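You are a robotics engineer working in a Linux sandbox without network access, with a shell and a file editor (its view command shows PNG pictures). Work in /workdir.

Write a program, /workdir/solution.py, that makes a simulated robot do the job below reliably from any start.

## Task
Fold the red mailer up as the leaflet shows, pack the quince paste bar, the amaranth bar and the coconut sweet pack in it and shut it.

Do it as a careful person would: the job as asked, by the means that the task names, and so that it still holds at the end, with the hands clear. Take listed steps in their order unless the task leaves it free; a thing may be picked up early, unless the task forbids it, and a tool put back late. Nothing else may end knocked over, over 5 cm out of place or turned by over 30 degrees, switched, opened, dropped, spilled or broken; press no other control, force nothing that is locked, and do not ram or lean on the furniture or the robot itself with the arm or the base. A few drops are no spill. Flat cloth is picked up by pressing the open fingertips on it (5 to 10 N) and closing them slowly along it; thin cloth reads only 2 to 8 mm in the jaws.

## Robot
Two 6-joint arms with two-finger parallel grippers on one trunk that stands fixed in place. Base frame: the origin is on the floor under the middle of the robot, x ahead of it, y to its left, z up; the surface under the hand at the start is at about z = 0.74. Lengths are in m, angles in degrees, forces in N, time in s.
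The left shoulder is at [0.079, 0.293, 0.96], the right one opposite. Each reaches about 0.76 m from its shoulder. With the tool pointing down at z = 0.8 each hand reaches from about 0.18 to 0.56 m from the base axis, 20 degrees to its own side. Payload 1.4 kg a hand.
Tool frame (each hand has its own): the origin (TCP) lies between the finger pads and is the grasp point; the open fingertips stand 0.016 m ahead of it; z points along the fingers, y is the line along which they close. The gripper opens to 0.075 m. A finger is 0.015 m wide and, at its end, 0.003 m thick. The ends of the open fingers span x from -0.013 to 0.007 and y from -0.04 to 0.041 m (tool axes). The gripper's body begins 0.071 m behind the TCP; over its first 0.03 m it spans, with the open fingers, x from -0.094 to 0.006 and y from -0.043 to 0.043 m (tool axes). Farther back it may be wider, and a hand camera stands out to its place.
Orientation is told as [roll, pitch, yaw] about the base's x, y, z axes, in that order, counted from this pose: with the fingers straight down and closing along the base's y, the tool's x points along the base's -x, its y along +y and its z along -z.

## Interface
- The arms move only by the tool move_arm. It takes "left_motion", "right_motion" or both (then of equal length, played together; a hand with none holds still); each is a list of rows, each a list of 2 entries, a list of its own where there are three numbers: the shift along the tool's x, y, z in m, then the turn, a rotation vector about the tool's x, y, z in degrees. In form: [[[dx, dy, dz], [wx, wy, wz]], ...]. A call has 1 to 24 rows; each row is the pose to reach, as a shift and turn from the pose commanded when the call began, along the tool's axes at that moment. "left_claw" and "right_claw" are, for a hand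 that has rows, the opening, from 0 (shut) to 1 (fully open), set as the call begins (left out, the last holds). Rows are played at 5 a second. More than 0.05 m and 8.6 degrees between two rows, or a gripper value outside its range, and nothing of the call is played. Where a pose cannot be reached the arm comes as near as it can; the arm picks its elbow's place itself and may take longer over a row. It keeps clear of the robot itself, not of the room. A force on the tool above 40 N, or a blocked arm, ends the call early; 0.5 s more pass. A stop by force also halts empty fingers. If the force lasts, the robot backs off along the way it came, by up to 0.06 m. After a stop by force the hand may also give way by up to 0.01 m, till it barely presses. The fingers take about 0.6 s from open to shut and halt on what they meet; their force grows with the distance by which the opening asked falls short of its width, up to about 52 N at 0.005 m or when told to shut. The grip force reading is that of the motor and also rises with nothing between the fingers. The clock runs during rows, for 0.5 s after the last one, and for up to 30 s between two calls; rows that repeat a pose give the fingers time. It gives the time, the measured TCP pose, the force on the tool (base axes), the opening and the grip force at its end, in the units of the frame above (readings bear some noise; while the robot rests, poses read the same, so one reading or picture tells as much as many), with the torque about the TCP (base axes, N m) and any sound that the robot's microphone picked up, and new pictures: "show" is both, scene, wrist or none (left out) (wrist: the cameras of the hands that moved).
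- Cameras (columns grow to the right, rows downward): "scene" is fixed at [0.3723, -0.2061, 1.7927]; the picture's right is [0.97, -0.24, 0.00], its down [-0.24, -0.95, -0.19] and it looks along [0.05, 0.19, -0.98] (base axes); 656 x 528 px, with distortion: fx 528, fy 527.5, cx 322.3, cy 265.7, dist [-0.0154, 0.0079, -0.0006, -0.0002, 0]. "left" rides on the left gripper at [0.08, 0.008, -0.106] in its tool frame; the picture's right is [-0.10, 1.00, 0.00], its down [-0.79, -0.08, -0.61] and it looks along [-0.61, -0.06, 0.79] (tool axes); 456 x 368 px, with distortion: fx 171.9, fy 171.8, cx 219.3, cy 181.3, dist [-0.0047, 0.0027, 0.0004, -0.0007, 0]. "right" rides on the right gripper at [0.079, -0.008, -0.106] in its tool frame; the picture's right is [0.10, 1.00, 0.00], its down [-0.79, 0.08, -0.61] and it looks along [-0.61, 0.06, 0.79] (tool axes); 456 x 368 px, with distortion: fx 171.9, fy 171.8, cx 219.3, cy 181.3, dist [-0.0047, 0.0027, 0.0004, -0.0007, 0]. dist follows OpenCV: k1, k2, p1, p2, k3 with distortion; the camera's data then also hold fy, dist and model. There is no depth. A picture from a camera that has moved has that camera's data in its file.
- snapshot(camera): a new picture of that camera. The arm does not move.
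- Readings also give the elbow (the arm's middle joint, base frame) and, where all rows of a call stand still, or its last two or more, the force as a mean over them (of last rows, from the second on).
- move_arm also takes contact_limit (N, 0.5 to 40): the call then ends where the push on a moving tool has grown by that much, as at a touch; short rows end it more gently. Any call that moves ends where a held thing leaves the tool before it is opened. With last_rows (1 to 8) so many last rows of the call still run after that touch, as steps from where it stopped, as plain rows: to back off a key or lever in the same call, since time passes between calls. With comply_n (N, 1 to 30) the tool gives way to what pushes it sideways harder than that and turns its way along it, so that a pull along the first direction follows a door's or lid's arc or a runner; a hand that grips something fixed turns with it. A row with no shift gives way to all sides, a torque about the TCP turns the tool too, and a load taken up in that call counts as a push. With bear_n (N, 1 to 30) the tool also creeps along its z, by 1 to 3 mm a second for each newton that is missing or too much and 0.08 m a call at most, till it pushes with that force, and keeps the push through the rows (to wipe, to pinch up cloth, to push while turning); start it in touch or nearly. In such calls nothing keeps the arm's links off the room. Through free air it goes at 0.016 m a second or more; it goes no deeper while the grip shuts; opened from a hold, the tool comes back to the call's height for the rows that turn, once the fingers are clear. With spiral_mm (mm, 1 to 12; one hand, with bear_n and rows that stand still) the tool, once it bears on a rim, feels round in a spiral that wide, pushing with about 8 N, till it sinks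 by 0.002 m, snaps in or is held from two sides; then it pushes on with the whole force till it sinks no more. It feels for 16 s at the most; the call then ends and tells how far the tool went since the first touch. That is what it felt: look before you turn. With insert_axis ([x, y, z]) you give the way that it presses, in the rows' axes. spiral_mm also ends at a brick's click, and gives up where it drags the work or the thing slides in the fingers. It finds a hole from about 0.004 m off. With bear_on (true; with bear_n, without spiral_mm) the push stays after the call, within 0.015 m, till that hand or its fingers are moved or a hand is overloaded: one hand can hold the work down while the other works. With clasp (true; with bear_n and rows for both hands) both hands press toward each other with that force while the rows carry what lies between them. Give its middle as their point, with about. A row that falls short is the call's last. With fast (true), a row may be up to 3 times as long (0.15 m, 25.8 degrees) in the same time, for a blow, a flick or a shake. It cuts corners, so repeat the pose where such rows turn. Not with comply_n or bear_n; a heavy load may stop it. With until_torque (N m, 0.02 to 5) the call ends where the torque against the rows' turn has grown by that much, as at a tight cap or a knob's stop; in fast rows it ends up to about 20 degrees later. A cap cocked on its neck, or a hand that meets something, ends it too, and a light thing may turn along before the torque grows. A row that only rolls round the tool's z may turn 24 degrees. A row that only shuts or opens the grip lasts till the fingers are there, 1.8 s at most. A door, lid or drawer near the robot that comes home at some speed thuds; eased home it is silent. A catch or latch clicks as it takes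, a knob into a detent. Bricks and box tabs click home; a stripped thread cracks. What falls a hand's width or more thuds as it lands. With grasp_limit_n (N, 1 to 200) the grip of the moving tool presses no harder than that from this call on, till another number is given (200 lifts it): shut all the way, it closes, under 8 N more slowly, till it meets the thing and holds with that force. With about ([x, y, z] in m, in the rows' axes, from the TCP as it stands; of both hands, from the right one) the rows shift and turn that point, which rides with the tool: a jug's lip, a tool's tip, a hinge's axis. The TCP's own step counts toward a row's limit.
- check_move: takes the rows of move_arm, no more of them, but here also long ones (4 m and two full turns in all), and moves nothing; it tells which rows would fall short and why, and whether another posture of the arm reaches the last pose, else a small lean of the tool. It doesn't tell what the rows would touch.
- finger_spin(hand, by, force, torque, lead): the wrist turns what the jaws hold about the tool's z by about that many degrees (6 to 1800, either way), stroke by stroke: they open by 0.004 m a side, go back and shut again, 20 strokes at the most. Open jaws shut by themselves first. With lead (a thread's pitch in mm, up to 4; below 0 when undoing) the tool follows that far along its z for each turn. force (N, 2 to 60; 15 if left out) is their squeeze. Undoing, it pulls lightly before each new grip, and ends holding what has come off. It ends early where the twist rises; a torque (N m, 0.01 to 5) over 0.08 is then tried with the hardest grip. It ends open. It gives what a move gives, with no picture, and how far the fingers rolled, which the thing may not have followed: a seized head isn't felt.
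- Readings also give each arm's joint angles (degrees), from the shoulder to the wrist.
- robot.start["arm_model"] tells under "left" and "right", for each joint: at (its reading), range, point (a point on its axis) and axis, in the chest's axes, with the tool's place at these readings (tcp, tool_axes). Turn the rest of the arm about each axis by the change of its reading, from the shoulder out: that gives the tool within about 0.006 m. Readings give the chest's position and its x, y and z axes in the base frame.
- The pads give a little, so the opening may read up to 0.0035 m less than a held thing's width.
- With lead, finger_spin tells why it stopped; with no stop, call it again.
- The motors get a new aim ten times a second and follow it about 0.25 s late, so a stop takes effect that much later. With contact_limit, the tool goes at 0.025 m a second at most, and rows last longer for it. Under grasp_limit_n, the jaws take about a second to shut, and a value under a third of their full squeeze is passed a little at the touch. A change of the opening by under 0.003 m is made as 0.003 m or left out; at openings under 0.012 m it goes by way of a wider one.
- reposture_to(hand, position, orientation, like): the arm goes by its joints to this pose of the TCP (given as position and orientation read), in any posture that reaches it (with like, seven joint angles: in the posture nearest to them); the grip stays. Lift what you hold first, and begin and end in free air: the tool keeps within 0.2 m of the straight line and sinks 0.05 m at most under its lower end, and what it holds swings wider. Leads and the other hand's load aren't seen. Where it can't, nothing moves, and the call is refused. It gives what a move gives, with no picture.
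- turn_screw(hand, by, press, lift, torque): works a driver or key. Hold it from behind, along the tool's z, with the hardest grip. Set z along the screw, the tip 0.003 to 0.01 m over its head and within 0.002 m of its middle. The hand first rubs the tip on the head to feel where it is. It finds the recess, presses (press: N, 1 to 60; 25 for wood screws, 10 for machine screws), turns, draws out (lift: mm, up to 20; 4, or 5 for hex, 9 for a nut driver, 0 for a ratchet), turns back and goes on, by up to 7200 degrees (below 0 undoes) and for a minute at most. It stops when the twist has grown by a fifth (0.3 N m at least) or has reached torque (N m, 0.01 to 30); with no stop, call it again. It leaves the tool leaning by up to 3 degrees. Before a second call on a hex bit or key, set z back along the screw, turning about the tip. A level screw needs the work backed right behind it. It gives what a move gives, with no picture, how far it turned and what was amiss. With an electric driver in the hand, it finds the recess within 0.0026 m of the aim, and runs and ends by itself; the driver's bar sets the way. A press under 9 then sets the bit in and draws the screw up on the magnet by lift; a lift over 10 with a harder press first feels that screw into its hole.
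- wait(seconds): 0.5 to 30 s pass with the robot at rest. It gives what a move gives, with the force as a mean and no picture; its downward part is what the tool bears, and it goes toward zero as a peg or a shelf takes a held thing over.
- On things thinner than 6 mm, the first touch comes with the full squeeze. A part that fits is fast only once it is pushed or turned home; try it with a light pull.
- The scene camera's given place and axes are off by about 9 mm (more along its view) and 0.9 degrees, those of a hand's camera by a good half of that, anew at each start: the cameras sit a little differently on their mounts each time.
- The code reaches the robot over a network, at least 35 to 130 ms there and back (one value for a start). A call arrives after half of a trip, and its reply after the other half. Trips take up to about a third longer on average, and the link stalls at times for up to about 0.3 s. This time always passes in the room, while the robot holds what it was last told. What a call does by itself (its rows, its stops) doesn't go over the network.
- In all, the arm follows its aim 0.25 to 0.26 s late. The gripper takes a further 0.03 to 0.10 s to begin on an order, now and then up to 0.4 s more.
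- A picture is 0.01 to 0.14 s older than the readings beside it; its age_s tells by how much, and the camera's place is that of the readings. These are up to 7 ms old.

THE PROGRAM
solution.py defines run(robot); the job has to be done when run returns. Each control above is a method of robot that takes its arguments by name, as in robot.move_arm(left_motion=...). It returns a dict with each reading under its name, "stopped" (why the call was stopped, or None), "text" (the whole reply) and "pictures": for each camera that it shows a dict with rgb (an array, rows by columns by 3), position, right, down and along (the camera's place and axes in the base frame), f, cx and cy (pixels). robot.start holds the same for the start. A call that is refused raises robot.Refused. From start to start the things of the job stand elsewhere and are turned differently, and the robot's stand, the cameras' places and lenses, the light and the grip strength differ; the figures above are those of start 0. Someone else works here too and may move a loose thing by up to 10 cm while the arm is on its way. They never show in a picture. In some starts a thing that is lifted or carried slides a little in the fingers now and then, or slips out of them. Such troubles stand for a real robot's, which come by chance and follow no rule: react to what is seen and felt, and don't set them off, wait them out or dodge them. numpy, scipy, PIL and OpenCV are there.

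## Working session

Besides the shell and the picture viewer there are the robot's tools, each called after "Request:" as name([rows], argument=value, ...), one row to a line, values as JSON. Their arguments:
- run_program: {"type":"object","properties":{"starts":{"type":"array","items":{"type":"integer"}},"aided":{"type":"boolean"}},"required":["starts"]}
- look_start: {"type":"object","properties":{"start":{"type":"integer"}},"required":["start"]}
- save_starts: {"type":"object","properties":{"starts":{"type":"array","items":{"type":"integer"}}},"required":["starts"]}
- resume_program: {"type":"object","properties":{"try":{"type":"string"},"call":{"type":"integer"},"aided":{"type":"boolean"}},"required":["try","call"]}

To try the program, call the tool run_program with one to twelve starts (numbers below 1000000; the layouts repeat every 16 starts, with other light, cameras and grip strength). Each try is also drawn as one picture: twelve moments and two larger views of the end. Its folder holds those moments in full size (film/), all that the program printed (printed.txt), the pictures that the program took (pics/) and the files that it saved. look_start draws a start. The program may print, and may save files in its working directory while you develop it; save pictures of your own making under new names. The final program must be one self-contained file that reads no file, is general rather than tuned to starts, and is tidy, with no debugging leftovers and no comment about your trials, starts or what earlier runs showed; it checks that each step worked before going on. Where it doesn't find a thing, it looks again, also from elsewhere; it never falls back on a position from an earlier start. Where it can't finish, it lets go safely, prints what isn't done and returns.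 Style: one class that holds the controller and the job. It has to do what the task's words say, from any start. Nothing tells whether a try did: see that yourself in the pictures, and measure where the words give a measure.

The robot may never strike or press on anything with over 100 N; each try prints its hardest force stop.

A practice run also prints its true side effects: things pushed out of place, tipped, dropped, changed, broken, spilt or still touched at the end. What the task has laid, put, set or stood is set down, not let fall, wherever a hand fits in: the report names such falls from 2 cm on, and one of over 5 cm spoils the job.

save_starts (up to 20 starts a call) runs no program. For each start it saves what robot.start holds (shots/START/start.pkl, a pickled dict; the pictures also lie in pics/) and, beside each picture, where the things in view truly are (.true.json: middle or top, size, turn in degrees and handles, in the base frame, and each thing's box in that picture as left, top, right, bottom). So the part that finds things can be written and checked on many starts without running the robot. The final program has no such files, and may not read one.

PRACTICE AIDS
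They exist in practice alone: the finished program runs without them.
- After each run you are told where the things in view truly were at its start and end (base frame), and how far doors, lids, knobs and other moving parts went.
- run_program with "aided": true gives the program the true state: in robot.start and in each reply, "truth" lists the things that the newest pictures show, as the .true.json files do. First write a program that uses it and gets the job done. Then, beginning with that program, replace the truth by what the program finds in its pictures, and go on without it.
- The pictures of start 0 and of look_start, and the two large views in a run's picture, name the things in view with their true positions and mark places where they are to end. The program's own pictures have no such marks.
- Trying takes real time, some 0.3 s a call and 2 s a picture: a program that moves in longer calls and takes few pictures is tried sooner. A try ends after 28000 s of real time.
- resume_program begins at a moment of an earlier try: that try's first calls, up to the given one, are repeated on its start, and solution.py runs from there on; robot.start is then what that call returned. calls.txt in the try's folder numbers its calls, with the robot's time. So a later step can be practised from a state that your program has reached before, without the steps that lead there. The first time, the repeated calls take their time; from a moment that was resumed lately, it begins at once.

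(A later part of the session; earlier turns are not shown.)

```bash
cd /workdir; ls; ls runs | tail -5; wc -l dev/*.py; cat solution.py
```

```text
dev
pics
runs
shots
solution.py
start0
037_start12
038_start12
039_start12
040_start12
041_start12
   71 dev/aid.py
   61 dev/bot.py
   81 dev/bot2.py
   42 dev/bot3.py
  214 dev/core.py
   91 dev/geo.py
   29 dev/geo0.py
   17 dev/he.py
   30 dev/he2.py
  215 dev/job.py
   31 dev/k2.py
   35 dev/kin.py
   18 dev/rect.py
  244 dev/sight.py
   35 dev/templ.py
   64 dev/vis.py
 1278 total
import sys,time
sys.path.insert(0,'/workdir/dev')
from aid import *
def run(robot):
    b=Dev(robot,F=72,B=71,L=7,T=11)
    K=['F','B','ro','rt','ri','rfe','rbe'];sh=b.show;b.show=lambda h,t='':sh(h,t,K)
    b.crease_side('right','left')
    b.roll_side('right');b.snap('right');b.snap('left')
    b.go('right',b.beside('right',99,18,0,10),claw=0,grasp_limit_n=15,hold=5);b.show('right','15N');b.snap('left')
    b.grip('right',0,200,4);b.show('right','52N');b.snap('left');b.snap()
    b.grip('right',50,200,4);b.show('right','open');b.snap('left');b.snap()
```

```bash
cd /workdir; cat dev/core.py
```

```text
import math
import numpy as np
import cv2
from scipy.spatial.transform import Rotation

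HANDS = ('left', 'right')
SIDE = {'left': -1, 'right': 1}
TABLE = 740.
DOWN = np.diag([-1., 1., -1.])
MIRROR = np.diag([1., -1., 1.])
LOW = np.array([-148., -88, 2, -88, 2, -118])
HIGH = np.array([173., 118, 175, 88, 178, 118])
TIP = np.array([0, 0, 13.])
UP = np.array([0, 0, 1.])


def rot(axis, deg):
    c, s = math.cos(math.radians(deg)), math.sin(math.radians(deg))
    return np.array({'x': [[1, 0, 0], [0, c, -s], [0, s, c]], 'y': [[c, 0, s], [0, 1, 0], [-s, 0, c]],
                     'z': [[c, -s, 0], [s, c, 0], [0, 0, 1]]}[axis])


def spin(vector):
    return cv2.Rodrigues(np.radians(np.array(vector, float)))[0]


def unspin(R):
    return np.degrees(Rotation.from_matrix(R).as_rotvec())


def wrap(deg):
    return (deg + 180) % 360 - 180


def heading(deg):
    return rot('z', deg)[:, 0]


def tool(yaw, tilt=0., toward=0.):
    """Tool axes: camera side facing `yaw`, then the fingers swung from straight down by `tilt` toward `toward`."""
    return rot('z', toward) @ rot('y', -tilt) @ rot('z', yaw + 180 - toward) @ DOWN


def forward(hand, q):
    """Place of the fingertips' middle (z from the table) and the tool's axes."""
    turn = rot('z', q[0])
    pitch = turn @ rot('y', q[1] + q[2] + q[3] - 180)
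    R = pitch @ rot('x', 90 - q[4]) @ rot('z', -q[5]) @ DOWN
    p = ([60, -300, 960 - TABLE] + turn @ ([20, 0, 0] + rot('y', q[1]) @ [0, 0, 264] + rot('y', q[1] + q[2] - 90) @ [245, 0, 60])
         + pitch @ [0, 0, -74] + R @ [44, 0, 179.3])
    return (MIRROR @ p, MIRROR @ R @ MIRROR) if hand == 'left' else (p, R)


def inverse(hand, p, R):
    """Joint angles for a pose, and the room left to the nearest limit (degrees; below 0: out of reach)."""
    if hand == 'left':
        p, R = MIRROR @ p, MIRROR @ R @ MIRROR
    w = p - R @ [44, 0, 179.3] - [60, -300, 960 - TABLE]
    q1 = math.degrees(math.atan2(w[1], w[0]))
    M = rot('z', -q1) @ R @ DOWN
    pitch = math.atan2(M[0, 2], M[2, 2])
    r, z = math.hypot(w[0], w[1]) - 20 + 74 * math.sin(pitch), w[2] + 74 * math.cos(pitch)
    upper, fore, span = 264, math.hypot(245, 60), math.hypot(r, z)
    bend = math.acos(min(1, max(-1, (span ** 2 - upper ** 2 - fore ** 2) / (2 * upper * fore))))
    q2 = math.degrees(math.atan2(r, z) - math.atan2(fore * math.sin(bend), upper + fore * math.cos(bend)))
    q3 = math.degrees(bend + math.atan2(60, 245))
    q = np.array([q1, q2, q3, math.degrees(pitch) + 180 - q2 - q3, 90 + math.degrees(math.asin(min(1, max(-1, M[1, 2])))),
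                  -math.degrees(math.atan2(M[1, 0], M[1, 1]))])
    return q, min((q - LOW).min(), (HIGH - q).min(), (upper + fore - 6 - span) / 2)


def bearing(hand, p):
    """Direction and distance from the hand's shoulder to a point."""
    x, y = p[0] - 60, p[1] + 300 * SIDE[hand]
    return math.degrees(math.atan2(y, x)), math.hypot(x, y)


def finger(p, R, side, opening):
    """Pose of the hand whose finger on `side` has its tip's inner edge at p."""
    return np.array(p, float) - R[:, 1] * np.sign(R[:, 1] @ side) * opening / 2, R


class Trouble(Exception):
    pass


class Core:
    def __init__(self, robot):
        self.robot = robot
        self.offset = {h: np.zeros(6) for h in HANDS}
        self.stand = {h: np.zeros(3) for h in HANDS}
        self.box = (np.eye(3), np.zeros(3))
        self.note(robot.start)
        self.sent = {h: self.reading(h) for h in HANDS}

    def note(self, reply):
        if 'left_position' in reply:
            self.state = reply
        return reply

    def reading(self, hand):
        R = Rotation.from_euler('xyz', self.state[hand + '_orientation'], degrees=True).as_matrix() @ DOWN
        return np.array(self.state[hand + '_position']) * 1000 - TABLE * UP + R @ TIP, R

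    def opening(self, hand):
        return self.state[hand + '_opening'] * 1000

    def force(self, hand):
        return np.array(self.state.get(hand + '_mean force', self.state[hand + '_ft_force']))

    def corrected(self, hand, pose):
        p, R = forward(hand, inverse(hand, *pose)[0] + self.offset[hand])
        return p + self.stand[hand], R

    def where(self, hand):
        return self.corrected(hand, self.reading(hand))

    def aim(self, hand):
        return self.corrected(hand, self.sent[hand])

    def world(self, p, R):
        return self.box[0] @ p + self.box[1], self.box[0] @ R

    def local(self, p, R):
        return self.box[0].T @ (p - self.box[1]), self.box[0].T @ R

    def joints(self, hand, pose):
        """Joint readings that bring the hand to a true pose, and the room they leave."""
        q, room = inverse(hand, pose[0] - self.stand[hand], pose[1])
        q = q - self.offset[hand]
        stretch = min(room, 0) if (q + self.offset[hand] > LOW).all() and (q + self.offset[hand] < HIGH).all() else 0
        return q, min((q - LOW).min(), (HIGH - q).min(), q[2] - 26) + stretch

    def solve(self, hand, pose):
        """Joint readings for a pose, with the fingers leaning away from the shoulder where the reach calls for it."""
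        p, R = pose
        axis = np.cross(R[:, 2], heading(bearing(hand, p - 180 * R[:, 2])[0]))
        for lean in range(26):
            q, room = self.joints(hand, (p, spin(lean * axis) @ R))
            if room > 1.5:
                return q
        raise Trouble(f'the {hand} hand cannot reach {p.round()} {self.joints(hand, pose)[0].round()}')

    def ease(self, rows, stride):
        """Puts in further rows wherever a hand would step farther than a row may."""
        last, eased = {h: inverse(h, *self.sent[h])[0] for h in rows}, {h: [] for h in rows}
        for row in zip(*rows.values()):
            steps = [(forward(h, last[h]), forward(h, q)) for h, q in zip(rows, row)]
            size = max(max(np.linalg.norm(a[0] - b[0]) / 47.5, np.linalg.norm(unspin(a[1].T @ b[1])) / 8.4) for a, b in steps) / stride
            parts = 1 if size <= 1 else math.ceil(size * 1.25)
            for h, q in zip(rows, row):
                eased[h] += [last[h] + (q - last[h]) * (k + 1) / parts for k in range(parts)]
                last[h] = q
        return eased

    def play(self, rows, claws=None, **options):
        """Plays rows of joint readings, a list for each moving hand. Tells whether all of them ran."""
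        rows = self.ease(rows, 2.9 if options.get('fast') else 1.)
        count = max(map(len, rows.values()))
        for first in range(0, count, 24):
            args, ends = dict(options), {}
            for hand, qs in rows.items():
                p0, R0 = self.sent[hand]
                poses = [forward(hand, q) for q in qs[first:first + 24]]
                args[hand + '_motion'] = [[(R0.T @ (p - R @ TIP - p0 + R0 @ TIP) / 1000).tolist(), unspin(R0.T @ R).tolist()]
                                          for p, R in poses]
                ends[hand] = poses[-1]
                if claws and claws.get(hand) is not None:
                    args[hand + '_claw'] = min(1., claws[hand] / 75)
            reply = self.note(self.robot.move_arm(**args))
            if reply['stopped'] or 'out of reach' in reply['text']:
                self.sent.update({hand: self.reading(hand) for hand in rows})
                return False
            self.sent.update(ends)
        return True

    def move(self, paths, step=30., turn=7.5, hold=0, claws=None, **options):
        """Takes each hand along straight lines through its poses (table frame), the hands keeping step."""
        legs = max(map(len, paths.values()))
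        paths = {h: [self.aim(h)] + (list(P) + list(P[-1:]) * legs)[:legs] for h, P in paths.items()}
        rows = {h: [] for h in paths}
        for i in range(legs):
            turns = {h: unspin(P[i + 1][1] @ P[i][1].T) for h, P in paths.items()}
            n = max(1, math.ceil(max(max(np.linalg.norm(P[i + 1][0] - P[i][0]) / step, np.linalg.norm(turns[h]) / turn)
                                     for h, P in paths.items()) - 1e-3))
            for h, P in paths.items():
                for k in np.arange(1, n + 1) / n:
                    rows[h].append(self.solve(h, (P[i][0] + k * (P[i + 1][0] - P[i][0]), spin(k * turns[h]) @ P[i][1])))
        return self.play({h: qs + qs[-1:] * hold for h, qs in rows.items()}, claws, **options)

    def go(self, hand, *poses, claw=None, **options):
        """Moves one hand through poses given in the box's frame."""
        return self.move({hand: [self.world(np.array(p, float), R) for p, R in poses]}, claws={hand: claw}, **options)

    def grip(self, hand, width, limit=200, hold=2):
        return self.move({hand: [self.aim(hand)]}, hold=hold, claws={hand: width}, grasp_limit_n=limit)

    def shift(self, hand, by, **options):
        p, R = self.aim(hand)
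        return self.move({hand: [(p + by, R)]}, **options)

    def swing(self, goals, claws=None, hold=0):
        """Takes hands to poses (table frame) by their joints, through free air."""
        ends = {h: (inverse(h, *self.sent[h])[0], self.solve(h, pose)) for h, pose in goals.items()}
        for n in range(1, 80):
            rows = {h: [a + (b - a) * k / n for k in range(n + 1)] for h, (a, b) in ends.items()}
            poses = [[forward(h, q) for q in qs] for h, qs in rows.items()]
            if all(np.linalg.norm(a[0] - b[0]) < 70 and np.linalg.norm(unspin(a[1].T @ b[1])) < 15
                   for P in poses for a, b in zip(P, P[1:])):
                break
        return self.play({h: qs[1:] + qs[-1:] * hold for h, qs in rows.items()}, claws, fast=True, grasp_limit_n=200)

    def park(self, *hands):
        return self.swing({h: (np.array([250., -SIDE[h] * 430, 170]), tool(180)) for h in hands})
```

```bash
cd /workdir; cat dev/job.py; cat dev/aid.py
```

```text
from sight import *

CENTROID = np.array([0, 55., 0])
PRESS_SPOTS = np.array([(u, v, 0.) for u, v in [(0, -80), (0, 0), (0, 90), (0, 170), (0, 250)] + [
    (s * u, v) for s in (1, -1) for u, v in [(185, 0), (110, 0), (70, -80), (70, 90), (85, 185)]]])


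def yaw_of(R):
    return math.degrees(math.atan2(R[1, 0], R[0, 0]))


def upright(hand, p):
    """A pose with the fingers down, or as near to that as the reach allows."""
    toward, far = bearing(hand, p)
    return p, tool(180, min(40., max(0., far - 400) / 4), toward)


class Job(Core):
    def stroke(self, course, spots):
        """The poses of both hands, as far as they can follow the blank's course on these two spots."""
        poses = []
        for R, t in course:
            left, right = spots @ R.T + t
            pair = {'left': upright('left', left), 'right': upright('right', right)}
            if left[1] - right[1] < 130 or min(left[0], right[0]) < max(self.edge + 25, 240) or any(
                    self.joints(h, pose)[1] < 6 for h, pose in pair.items()):
                break
            poses.append(pair)
        return poses

    def slide(self, x, y, yaw):
        """Slides the flat blank under two pressing hands, till its centroid and direction are as given."""
        for _ in range(8):
            centre, now = self.box[0] @ CENTROID + self.box[1], yaw_of(self.box[0])
            shift, turn = np.array([x, y, 0]) - centre, wrap(yaw - now)
            if np.linalg.norm(shift) < 20 and abs(turn) < 7:
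                return
            course = [(centre + k * shift, now) for k in np.linspace(0, 1, int(np.linalg.norm(shift) / 25) + 2)]
            course += [(centre + shift, now + k * turn) for k in np.linspace(0, 1, int(abs(turn) / 8) + 2)[1:]]
            course = [(rot('z', a), c - rot('z', a) @ CENTROID) for c, a in course]
            pairs = [np.array([a, b]) for a in PRESS_SPOTS for b in PRESS_SPOTS if 190 < np.linalg.norm(a - b) < 340]
            poses = max((self.stroke(course, pair) for pair in pairs), key=lambda P: len(P) and
                        len(P) - max(bearing(h, pair[h][0])[1] for pair in P for h in HANDS) / 200)
            self.swing({h: (p + 70 * UP, R) for h, (p, R) in poses[0].items()}, {h: 0 for h in HANDS})
            self.move({h: [(p + 10 * UP, R)] for h, (p, R) in poses[0].items()})
            self.move({h: [self.aim(h)] for h in HANDS}, hold=6, bear_n=4)
            for h in HANDS: self.show(h,'down')
            self.sent = {h: self.reading(h) for h in HANDS}
            low = {h: self.where(h)[0][2] - 1.5 for h in HANDS}
            self.move({h: [(pair[h][0] + low[h] * UP, pair[h][1]) for pair in poses[1:]] for h in HANDS}, hold=2, bear_n=4)
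            for h in HANDS: self.show(h,'end')
            self.sent = {h: self.reading(h) for h in HANDS}
            self.move({h: [(self.aim(h)[0] + 70 * UP, self.aim(h)[1])] for h in HANDS})
            self.locate()
        raise Trouble('the blank could not be slid into place')

    def nip(self, hand, edge, out, camera):
        """Starts a flat flap: one finger hooks its edge, the other bears on the card inside the crease, and the hand rolls."""
        inward = -heading(out)

        def pose(tilt, reach, z):
            return finger(np.array([*edge, z]) + reach * inward, tool(camera, tilt, out), inward, 75)
        self.go(hand, pose(-3.5, 69, 12), claw=75, grasp_limit_n=200)
        self.go(hand, pose(-3.5, 69, 1), pose(-3.5, 84, 1), pose(-3.5, 80, -10), step=10)
        self.show(hand,'press')
        self.go(hand, pose(-3.5, 82, -10), claw=0, hold=2, grasp_limit_n=12)
        self.show(hand,'shut')
        self.go(hand, *[pose(t, 86 + t * .2, -11 - t * .2) for t in (4, 11, 18, 25, 32)])
        self.show(hand,'rolled')
        p, R = self.local(*self.where(hand))
        self.go(hand, (p + 25 * UP, R), pose(-3.5, 69, 40), claw=75, grasp_limit_n=200)

    def on(self, panel, u, v, **bent):
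        """A point of a panel in the box's frame, with the creases as last seen but for those given."""
        R, t = panel_frames(dict(self.bend, **bent), (np.eye(3), np.zeros(3)))[panel]
        return R @ [u, v, 0] + t

    def carry(self, x, y, yaw):
        """Takes the box by its front wall and slides it to a pose."""
        for _ in range(3):
            start, now = self.box[1] * (1, 1, 0), yaw_of(self.box[0])
            shift, turn = np.array([x, y, 0]) - start, wrap(yaw - now)
            if np.linalg.norm(shift) < 20 and abs(turn) < 8:
                return
            course = [(rot('z', now + k * turn), start + k * shift) for k in np.linspace(0, 1, 11)]

            def follow(hand, p, R):
                rooms = [self.joints(hand, (B @ p + t, B @ R))[1] for B, t in course]
                return next((k for k, room in enumerate(rooms) if room < 4), len(rooms)), min(rooms)
            grips = [(h, np.array([u, -59 - 36 * math.sin(math.radians(tilt)), 38]), tool(camera, tilt, 90))
                     for h in HANDS for u in (-40, 40) for camera in (0, 180) for tilt in (15, 0, -12)]
            hand, p, R = max(grips, key=lambda grip: follow(*grip))
            steps = follow(hand, p, R)[0]
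            print(hand,p,steps,follow(hand,p,R))
            self.park(*(h for h in HANDS if h != hand))
            over = self.on('front', p[0], -117) - 0 * UP
            self.go(hand, (over + 30 * UP, R), claw=36, step=45)
            self.go(hand, ((over + p) / 2 * (1, 1, 0) + 38 * UP, R))
            self.go(hand, (p, R), claw=0, hold=4, grasp_limit_n=25)
            self.show(hand,'pinched')
            self.move({hand: [(B @ p + t, B @ R) for B, t in course[1:steps]]}, hold=1)
            self.box = course[steps - 1]
            self.show(hand,'turned')
            self.go(hand, (p, R), (over + 30 * UP, R), claw=50, grasp_limit_n=200, step=20)
            self.locate()

    def both(self, paths, **options):
        """Moves the hands together through poses given in the box's frame."""
        return self.move({h: [self.world(np.array(p, float), R) for p, R in P] for h, P in paths.items()}, **options)

    def reach(self, goals, claws):
        return self.swing({h: self.world(np.array(p, float), R) for h, (p, R) in goals.items()}, claws)

    def dwell(self, seconds):
        self.note(self.robot.wait(seconds=seconds))

    def raise_back(self, fore, aft):
        camera, behind = 90 + 90 * SIDE[fore], heading(90)
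        holder = tool(camera, 52, 90)

        def lifter(v, z, tilt=55, opening=75):
            return finger([0, v, z], tool(camera, tilt, -90), behind, opening)

        def swept(angle, radius=170, *grip):
            return lifter(*(rot('x', angle) @ [0, radius, 0] + [0, 59, 0])[1:], *grip)
        self.reach({fore: ([0, -30, 50], holder), aft: lifter(296, 40)}, {fore: 0, aft: 75})
        self.both({fore: [([0, -30, z], holder) for z in (10, -18)], aft: [lifter(296, z) for z in (14, 5)]}, step=15, hold=1)
        self.go(aft, lifter(284, 5), lifter(272, 6), lifter(256, 10), swept(8, 190), swept(20, 183), swept(35, 175), *map(swept, (50, 65, 80)),
                swept(95, 170, 60), swept(110, 165, 67), swept(122, 150, 72), swept(122, 90, 72), step=45)
        self.show(aft,'mid')
        self.go(aft, swept(124, 70, 70, 0), swept(128, 48, 66, 0), swept(141, 46, 62, 0), claw=0, step=15)
        self.dwell(6);self.show(aft,'top')
        self.go(aft, lifter(70, 46, 70, 0), lifter(120, 50, 70, 0), step=20)
        self.both({aft: [([0, 190, 90], tool(camera, 50, -90)), ([0, 190, 240], tool(camera, 10, -90))],
                   fore: [([0, -45, 60], holder)]}, step=45)

    def raise_front(self, fore, aft):
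        camera, far = 90 + 90 * SIDE[fore], SIDE[fore]
        holder = tool(camera)

        def pusher(out, z, tilt=55):
            return finger([-28 * far, -59 - out, z], tool(camera, tilt, 90), heading(-90), 24)
        self.both({aft: [([0, 0, 240], holder), ([0, 5, 70], holder)], fore: [pusher(69, 40)]}, claws={fore: 24, aft: 0}, step=45)
        self.both({aft: [([0, 5, z], holder) for z in (10, -6)], fore: [pusher(69, z) for z in (14, 5)]}, step=15, hold=1)
        self.show(aft,'hold')
        self.go(fore, *[pusher(*p) for p in ((57, 5), (45, 7), (47, 18), (46, 34), (34, 50, 50), (15, 55, 48), (-5, 50, 48), (-22, 42, 48), (-37, 32, 48))], step=15)
        self.dwell(6);self.show(fore,'top')
        self.go(fore, pusher(-10, 45, 42), pusher(30, 35, 42), pusher(70, 90, 30))
        self.go(aft, ([0, -10, 100], holder), step=45)

    def inward(self, hand, tilt=28):
        """The hand's axes with its camera outward and its fingers leaning in toward the box's middle."""
        return tool(90 - 90 * SIDE[hand], tilt, 90 + 90 * SIDE[hand])

    def fold_ears(self, hand, other):
        s = SIDE[hand]
        R = tool(90 + 125 * s, 42, 90 + 60 * s)

        def on_ear(wall, angle, aside=(0, 0, 0)):
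            name, give = f'{hand} {wall} ear', np.interp(angle, (-20, 10, 60, 100), (0, 18, 18, 5))
            p = self.on(name, s * 137, 85 if wall == 'back' else -85, **{name: angle, wall: self.bend[wall] + give})
            return np.array([p[0], p[1], max(p[2], 26)]) + aside, R
        outside = (s * 60, 0, 50)
        self.reach({other: ([-s * 55, 0, 90], self.inward(other)), hand: on_ear('front', -30, outside)}, {hand: 0, other: 0})
        self.both({other: [([-s * 55, 0, z], self.inward(other)) for z in (15, 5, -4)], hand: [on_ear('front', -30)]});self.show(other,'hold')
        for wall in ('front', 'back'):
            if wall == 'back':
                self.go(hand, on_ear(wall, -30, outside), on_ear(wall, -30, (s * 30, 0, 0)), on_ear(wall, -30), step=45)
            self.go(hand, *[on_ear(wall, a) for a in range(-10, 131, 20)], step=20)
            self.dwell(3);self.show(hand,wall)
            self.go(hand, on_ear(wall, 90), on_ear(wall, 55), on_ear(wall, 55, outside))
        self.go(other, ([-s * 45, 0, 90], self.inward(other)))

    def beside(self, hand, u, z, tilt, opening, lean=26, v=-10):
        """The pose that has the tip of the hand's outer finger at (u, z), the jaws across a side wall."""
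        s = SIDE[hand]
        return finger([s * u, v, z], tool(270, tilt, 90 + 90 * s) @ rot('y', -lean), [s, 0, -.5], opening)

    def take_front(self, hand):
        """Pinches the front wall on the hand's own side and holds it upright."""
        s, R = SIDE[hand], self.inward(hand)
        top = self.on('front', s * 55, -117)
        self.go(hand, (top + 25 * UP, R), claw=36, step=45, grasp_limit_n=200)
        self.go(hand, ([s * 55, (top[1] - 59) / 2, 35], R), ([s * 55, -61, 35], R))
        self.go(hand, ([s * 55, -59, 35], R), claw=0, hold=3)

    def crease_side(self, hand, other):
        s, holder = SIDE[hand], self.inward(other)

        def at(u, z, tilt=55, opening=30, lean=26):
            return self.beside(hand, u, z, tilt, opening, lean, -10 - (26 - lean))

        def around(u, z, radius, angle, lean=26):
            return at(*(np.array([u, z]) + radius * heading(angle)[:2]), lean=lean)
        self.reach({other: ([-s * 55, -75, 110], holder), hand: at(238, 40, lean=0)}, {hand: 30, other: 36})
        self.take_front(other);self.show(other,'pinch')
        self.both({other: [([-s * 55, -59, 60], holder)], hand: [at(238, 8, lean=0)]}, step=20, hold=1);self.show(other,'lift')
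        self.go(hand, at(203, 8, lean=0), step=15);self.show(hand,'under')
        self.go(other, ([-s * 55, -59, 32], holder), step=15)
        self.go(hand, around(98, 0, 106, 12, 0), *[around(98, 0, 105, a, min(26, a / 2)) for a in (30, 50, 70, 90)], step=20)
        self.show(hand,'up');self.frame(az=-90)
        self.go(hand, *[around(90, 58, 44, a) for a in (120, 145, 170)], step=15)
        self.show(hand,'over');self.frame(az=-90)
        self.go(hand, at(70, 98), at(120, 100), at(168, 80))
        self.show(hand,'off')

    def roll_side(self, hand):
        def at(*args):
            return self.beside(hand, *args)
        self.go(hand, at(168, 75, 75, 75), at(165, 48, 75, 75), claw=75)
        self.frame(az=-90)
        self.go(hand, at(99, 48, 75, 75), step=20);self.show(hand,'backed');self.frame(az=-90)
        self.go(hand, at(99, 48, 68, 52), at(99, 48, 0, 52), claw=52);self.show(hand,'rolled');self.frame(az=-90)
        self.go(hand, at(99, 35, 0, 40), claw=40, step=8);self.show(hand,'down')
        self.go(hand, at(99, 22, 0, 24), claw=24, step=8);self.show(hand,'down');self.frame(az=-90)
"""dev helper: truth-based box pose, logging"""
from core import *
import geo,pickle
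from bot2 import SHORT,DQ
from bot3 import PIV
np.set_printoptions(precision=1,suppress=True,linewidth=200)
class Aid:
    truth=None
    def note(s,r):
        if s.truth is None: s.truth={};s.calls=-1;s.ims=[];s.log=[]
        s.calls+=1
        s.now={t['name'].replace('red mailer ',''):t for t in r.get('truth') or []};s.truth.update(s.now)
        for l in r['text'].split('\n'):
            if not l.startswith(('left_','right_','chest','t:','taken','left joints','right joints','stops so')) and l.strip(): print('    >',l[:170])
        return super().note(r)
    A0={}
    def A(s): return dict({k:0. for k in SHORT.values()},**s.A0)|{SHORT[n]:t['now'] for n,t in s.truth.items() if n in SHORT}
    def true_box(s):
        A=s.A();T=geo.frames(A);X=[];Y=[]
        for n,t in s.now.items():
            if SHORT.get(n) in PIV:
                k=SHORT[n];R,tt=T[geo.PAN[k][0]];X.append(R@[*PIV[k],1.5]+tt);Y.append(t['pivot'])
            elif n=='red mailer': X.append([0,0,1.5]);Y.append(t['centre'])
        if len(X)<4: return s.box
        X=np.array(X);Y=np.array(Y)*1000-[0,0,739.7]
        U,_,V=np.linalg.svd((Y-Y.mean(0)).T@(X-X.mean(0)));R=U@np.diag([1,1,np.linalg.det(U@V)])@V
        return R,Y.mean(0)-R@X.mean(0)
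    def relocate(s):
        R,t=s.true_box();s.box=(rot('z',math.degrees(math.atan2(R[1,0],R[0,0]))),t*[1,1,0])
    def boxtxt(s):
        R,t=s.true_box();return f"box {t[0]:.0f},{t[1]:.0f} yaw {math.degrees(math.atan2(R[1,0],R[0,0])):.1f}"
    def angles(s,keys=None):
        o=' '.join(f"{k}={a:.0f}" for k,a in sorted(s.A().items()) if (k in keys if keys else abs(a)>0.9))
        t,R=s.local(*s.true_box()[::-1]);w=unspin(R)
        return o+f" |{t[0]:.0f},{t[1]:.0f},{t[2]:.0f} r{w[0]:.0f},{w[1]:.0f},{w[2]:.0f}"
    def show(s,h,tag='',keys=None):
        p,R=s.local(*s.where(h));a=s.local(*s.aim(h))[0];F=s.box[0].T@s.force(h)
        print(f"#{s.calls} {tag} {h[0]}({p[0]:.0f},{p[1]:.0f},{p[2]:.0f}) e({p[0]-a[0]:.0f},{p[1]-a[1]:.0f},{p[2]-a[2]:.0f}) F({F[0]:.0f},{F[1]:.0f},{F[2]:.0f}) o{s.opening(h):.0f} {s.angles(keys)}")
    def frame(s,txt='',**k):
        hs=[(h,*s.local(*s.where(h)),s.opening(h)) for h in HANDS];t,R=s.local(*s.true_box()[::-1])
        s.ims.append(geo.view(s.A(),hs,box=(R,t),txt=txt,**k));geo.sheet(s.ims,'views.png',3)
    def snap(s,c='scene'):
        p=s.note(s.robot.snapshot(camera=c))['pictures'][c]
        s.log.append(dict(cam=c,pic=p,read={k:v for k,v in s.state.items() if k not in('pictures','truth','arm_model')},truth=dict(s.truth),box=s.true_box(),A=s.A()))
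        pickle.dump(s.log,open('log.pkl','wb'));return p
from sight import *
LONGN={'F':'front','B':'back','L':'lid','T':'tuck'}
for h in HANDS:
    for k,n in (('fe','front ear'),('be','back ear'),('o','outer'),('t','top'),('i','inner'),('w','wing')): LONGN[h[0]+k]=h+' '+n
def longA(A): return {LONGN[k]:a for k,a in A.items()}
def draw(view,frames,sc=2,reach=3):
    im=cv2.resize(np.clip(view['image']*1.3,0,255).astype(np.uint8)[...,::-1],None,fx=sc,fy=sc,interpolation=cv2.INTER_CUBIC)
    P,panel,n,off,sky=match_edges(view,frames,reach)
    for a,o,k in zip(project(view,P),off,sky): cv2.circle(im,tuple(np.clip((a+.5)*sc-.5,-9e3,9e3).round().astype(int)),1,((0,255,0) if k else (255,255,0)) if abs(o)<1.5 else (255,0,255),-1)
    return im

from job import Job
CAL=pickle.load(open('/workdir/dev/cal3.pkl','rb'))
class Dev(Aid,Job):
    def __init__(s,robot,**A0):
        s.A0=A0
        Job.__init__(s,robot)
        import os;n=int(os.getcwd().split('start')[-1]);s.n=n
        for h in HANDS:
            x=CAL[n,h];s.offset[h]=x[:6];s.stand[h]=x[25:28]*[1,SIDE[h],1]
        s.edge={12:255,2:280,19:280}[n];s.snap();s.relocate()
    @property
    def bend(s): return longA(s.A())
    def locate(s): s.snap();s.relocate();print(s.boxtxt())
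def arc(r,a,u=0,v0=59,s=1): return np.array([u,v0+s*r*math.cos(math.radians(a)),r*math.sin(math.radians(a))])
def P3(*a): return np.array(a,float)
```

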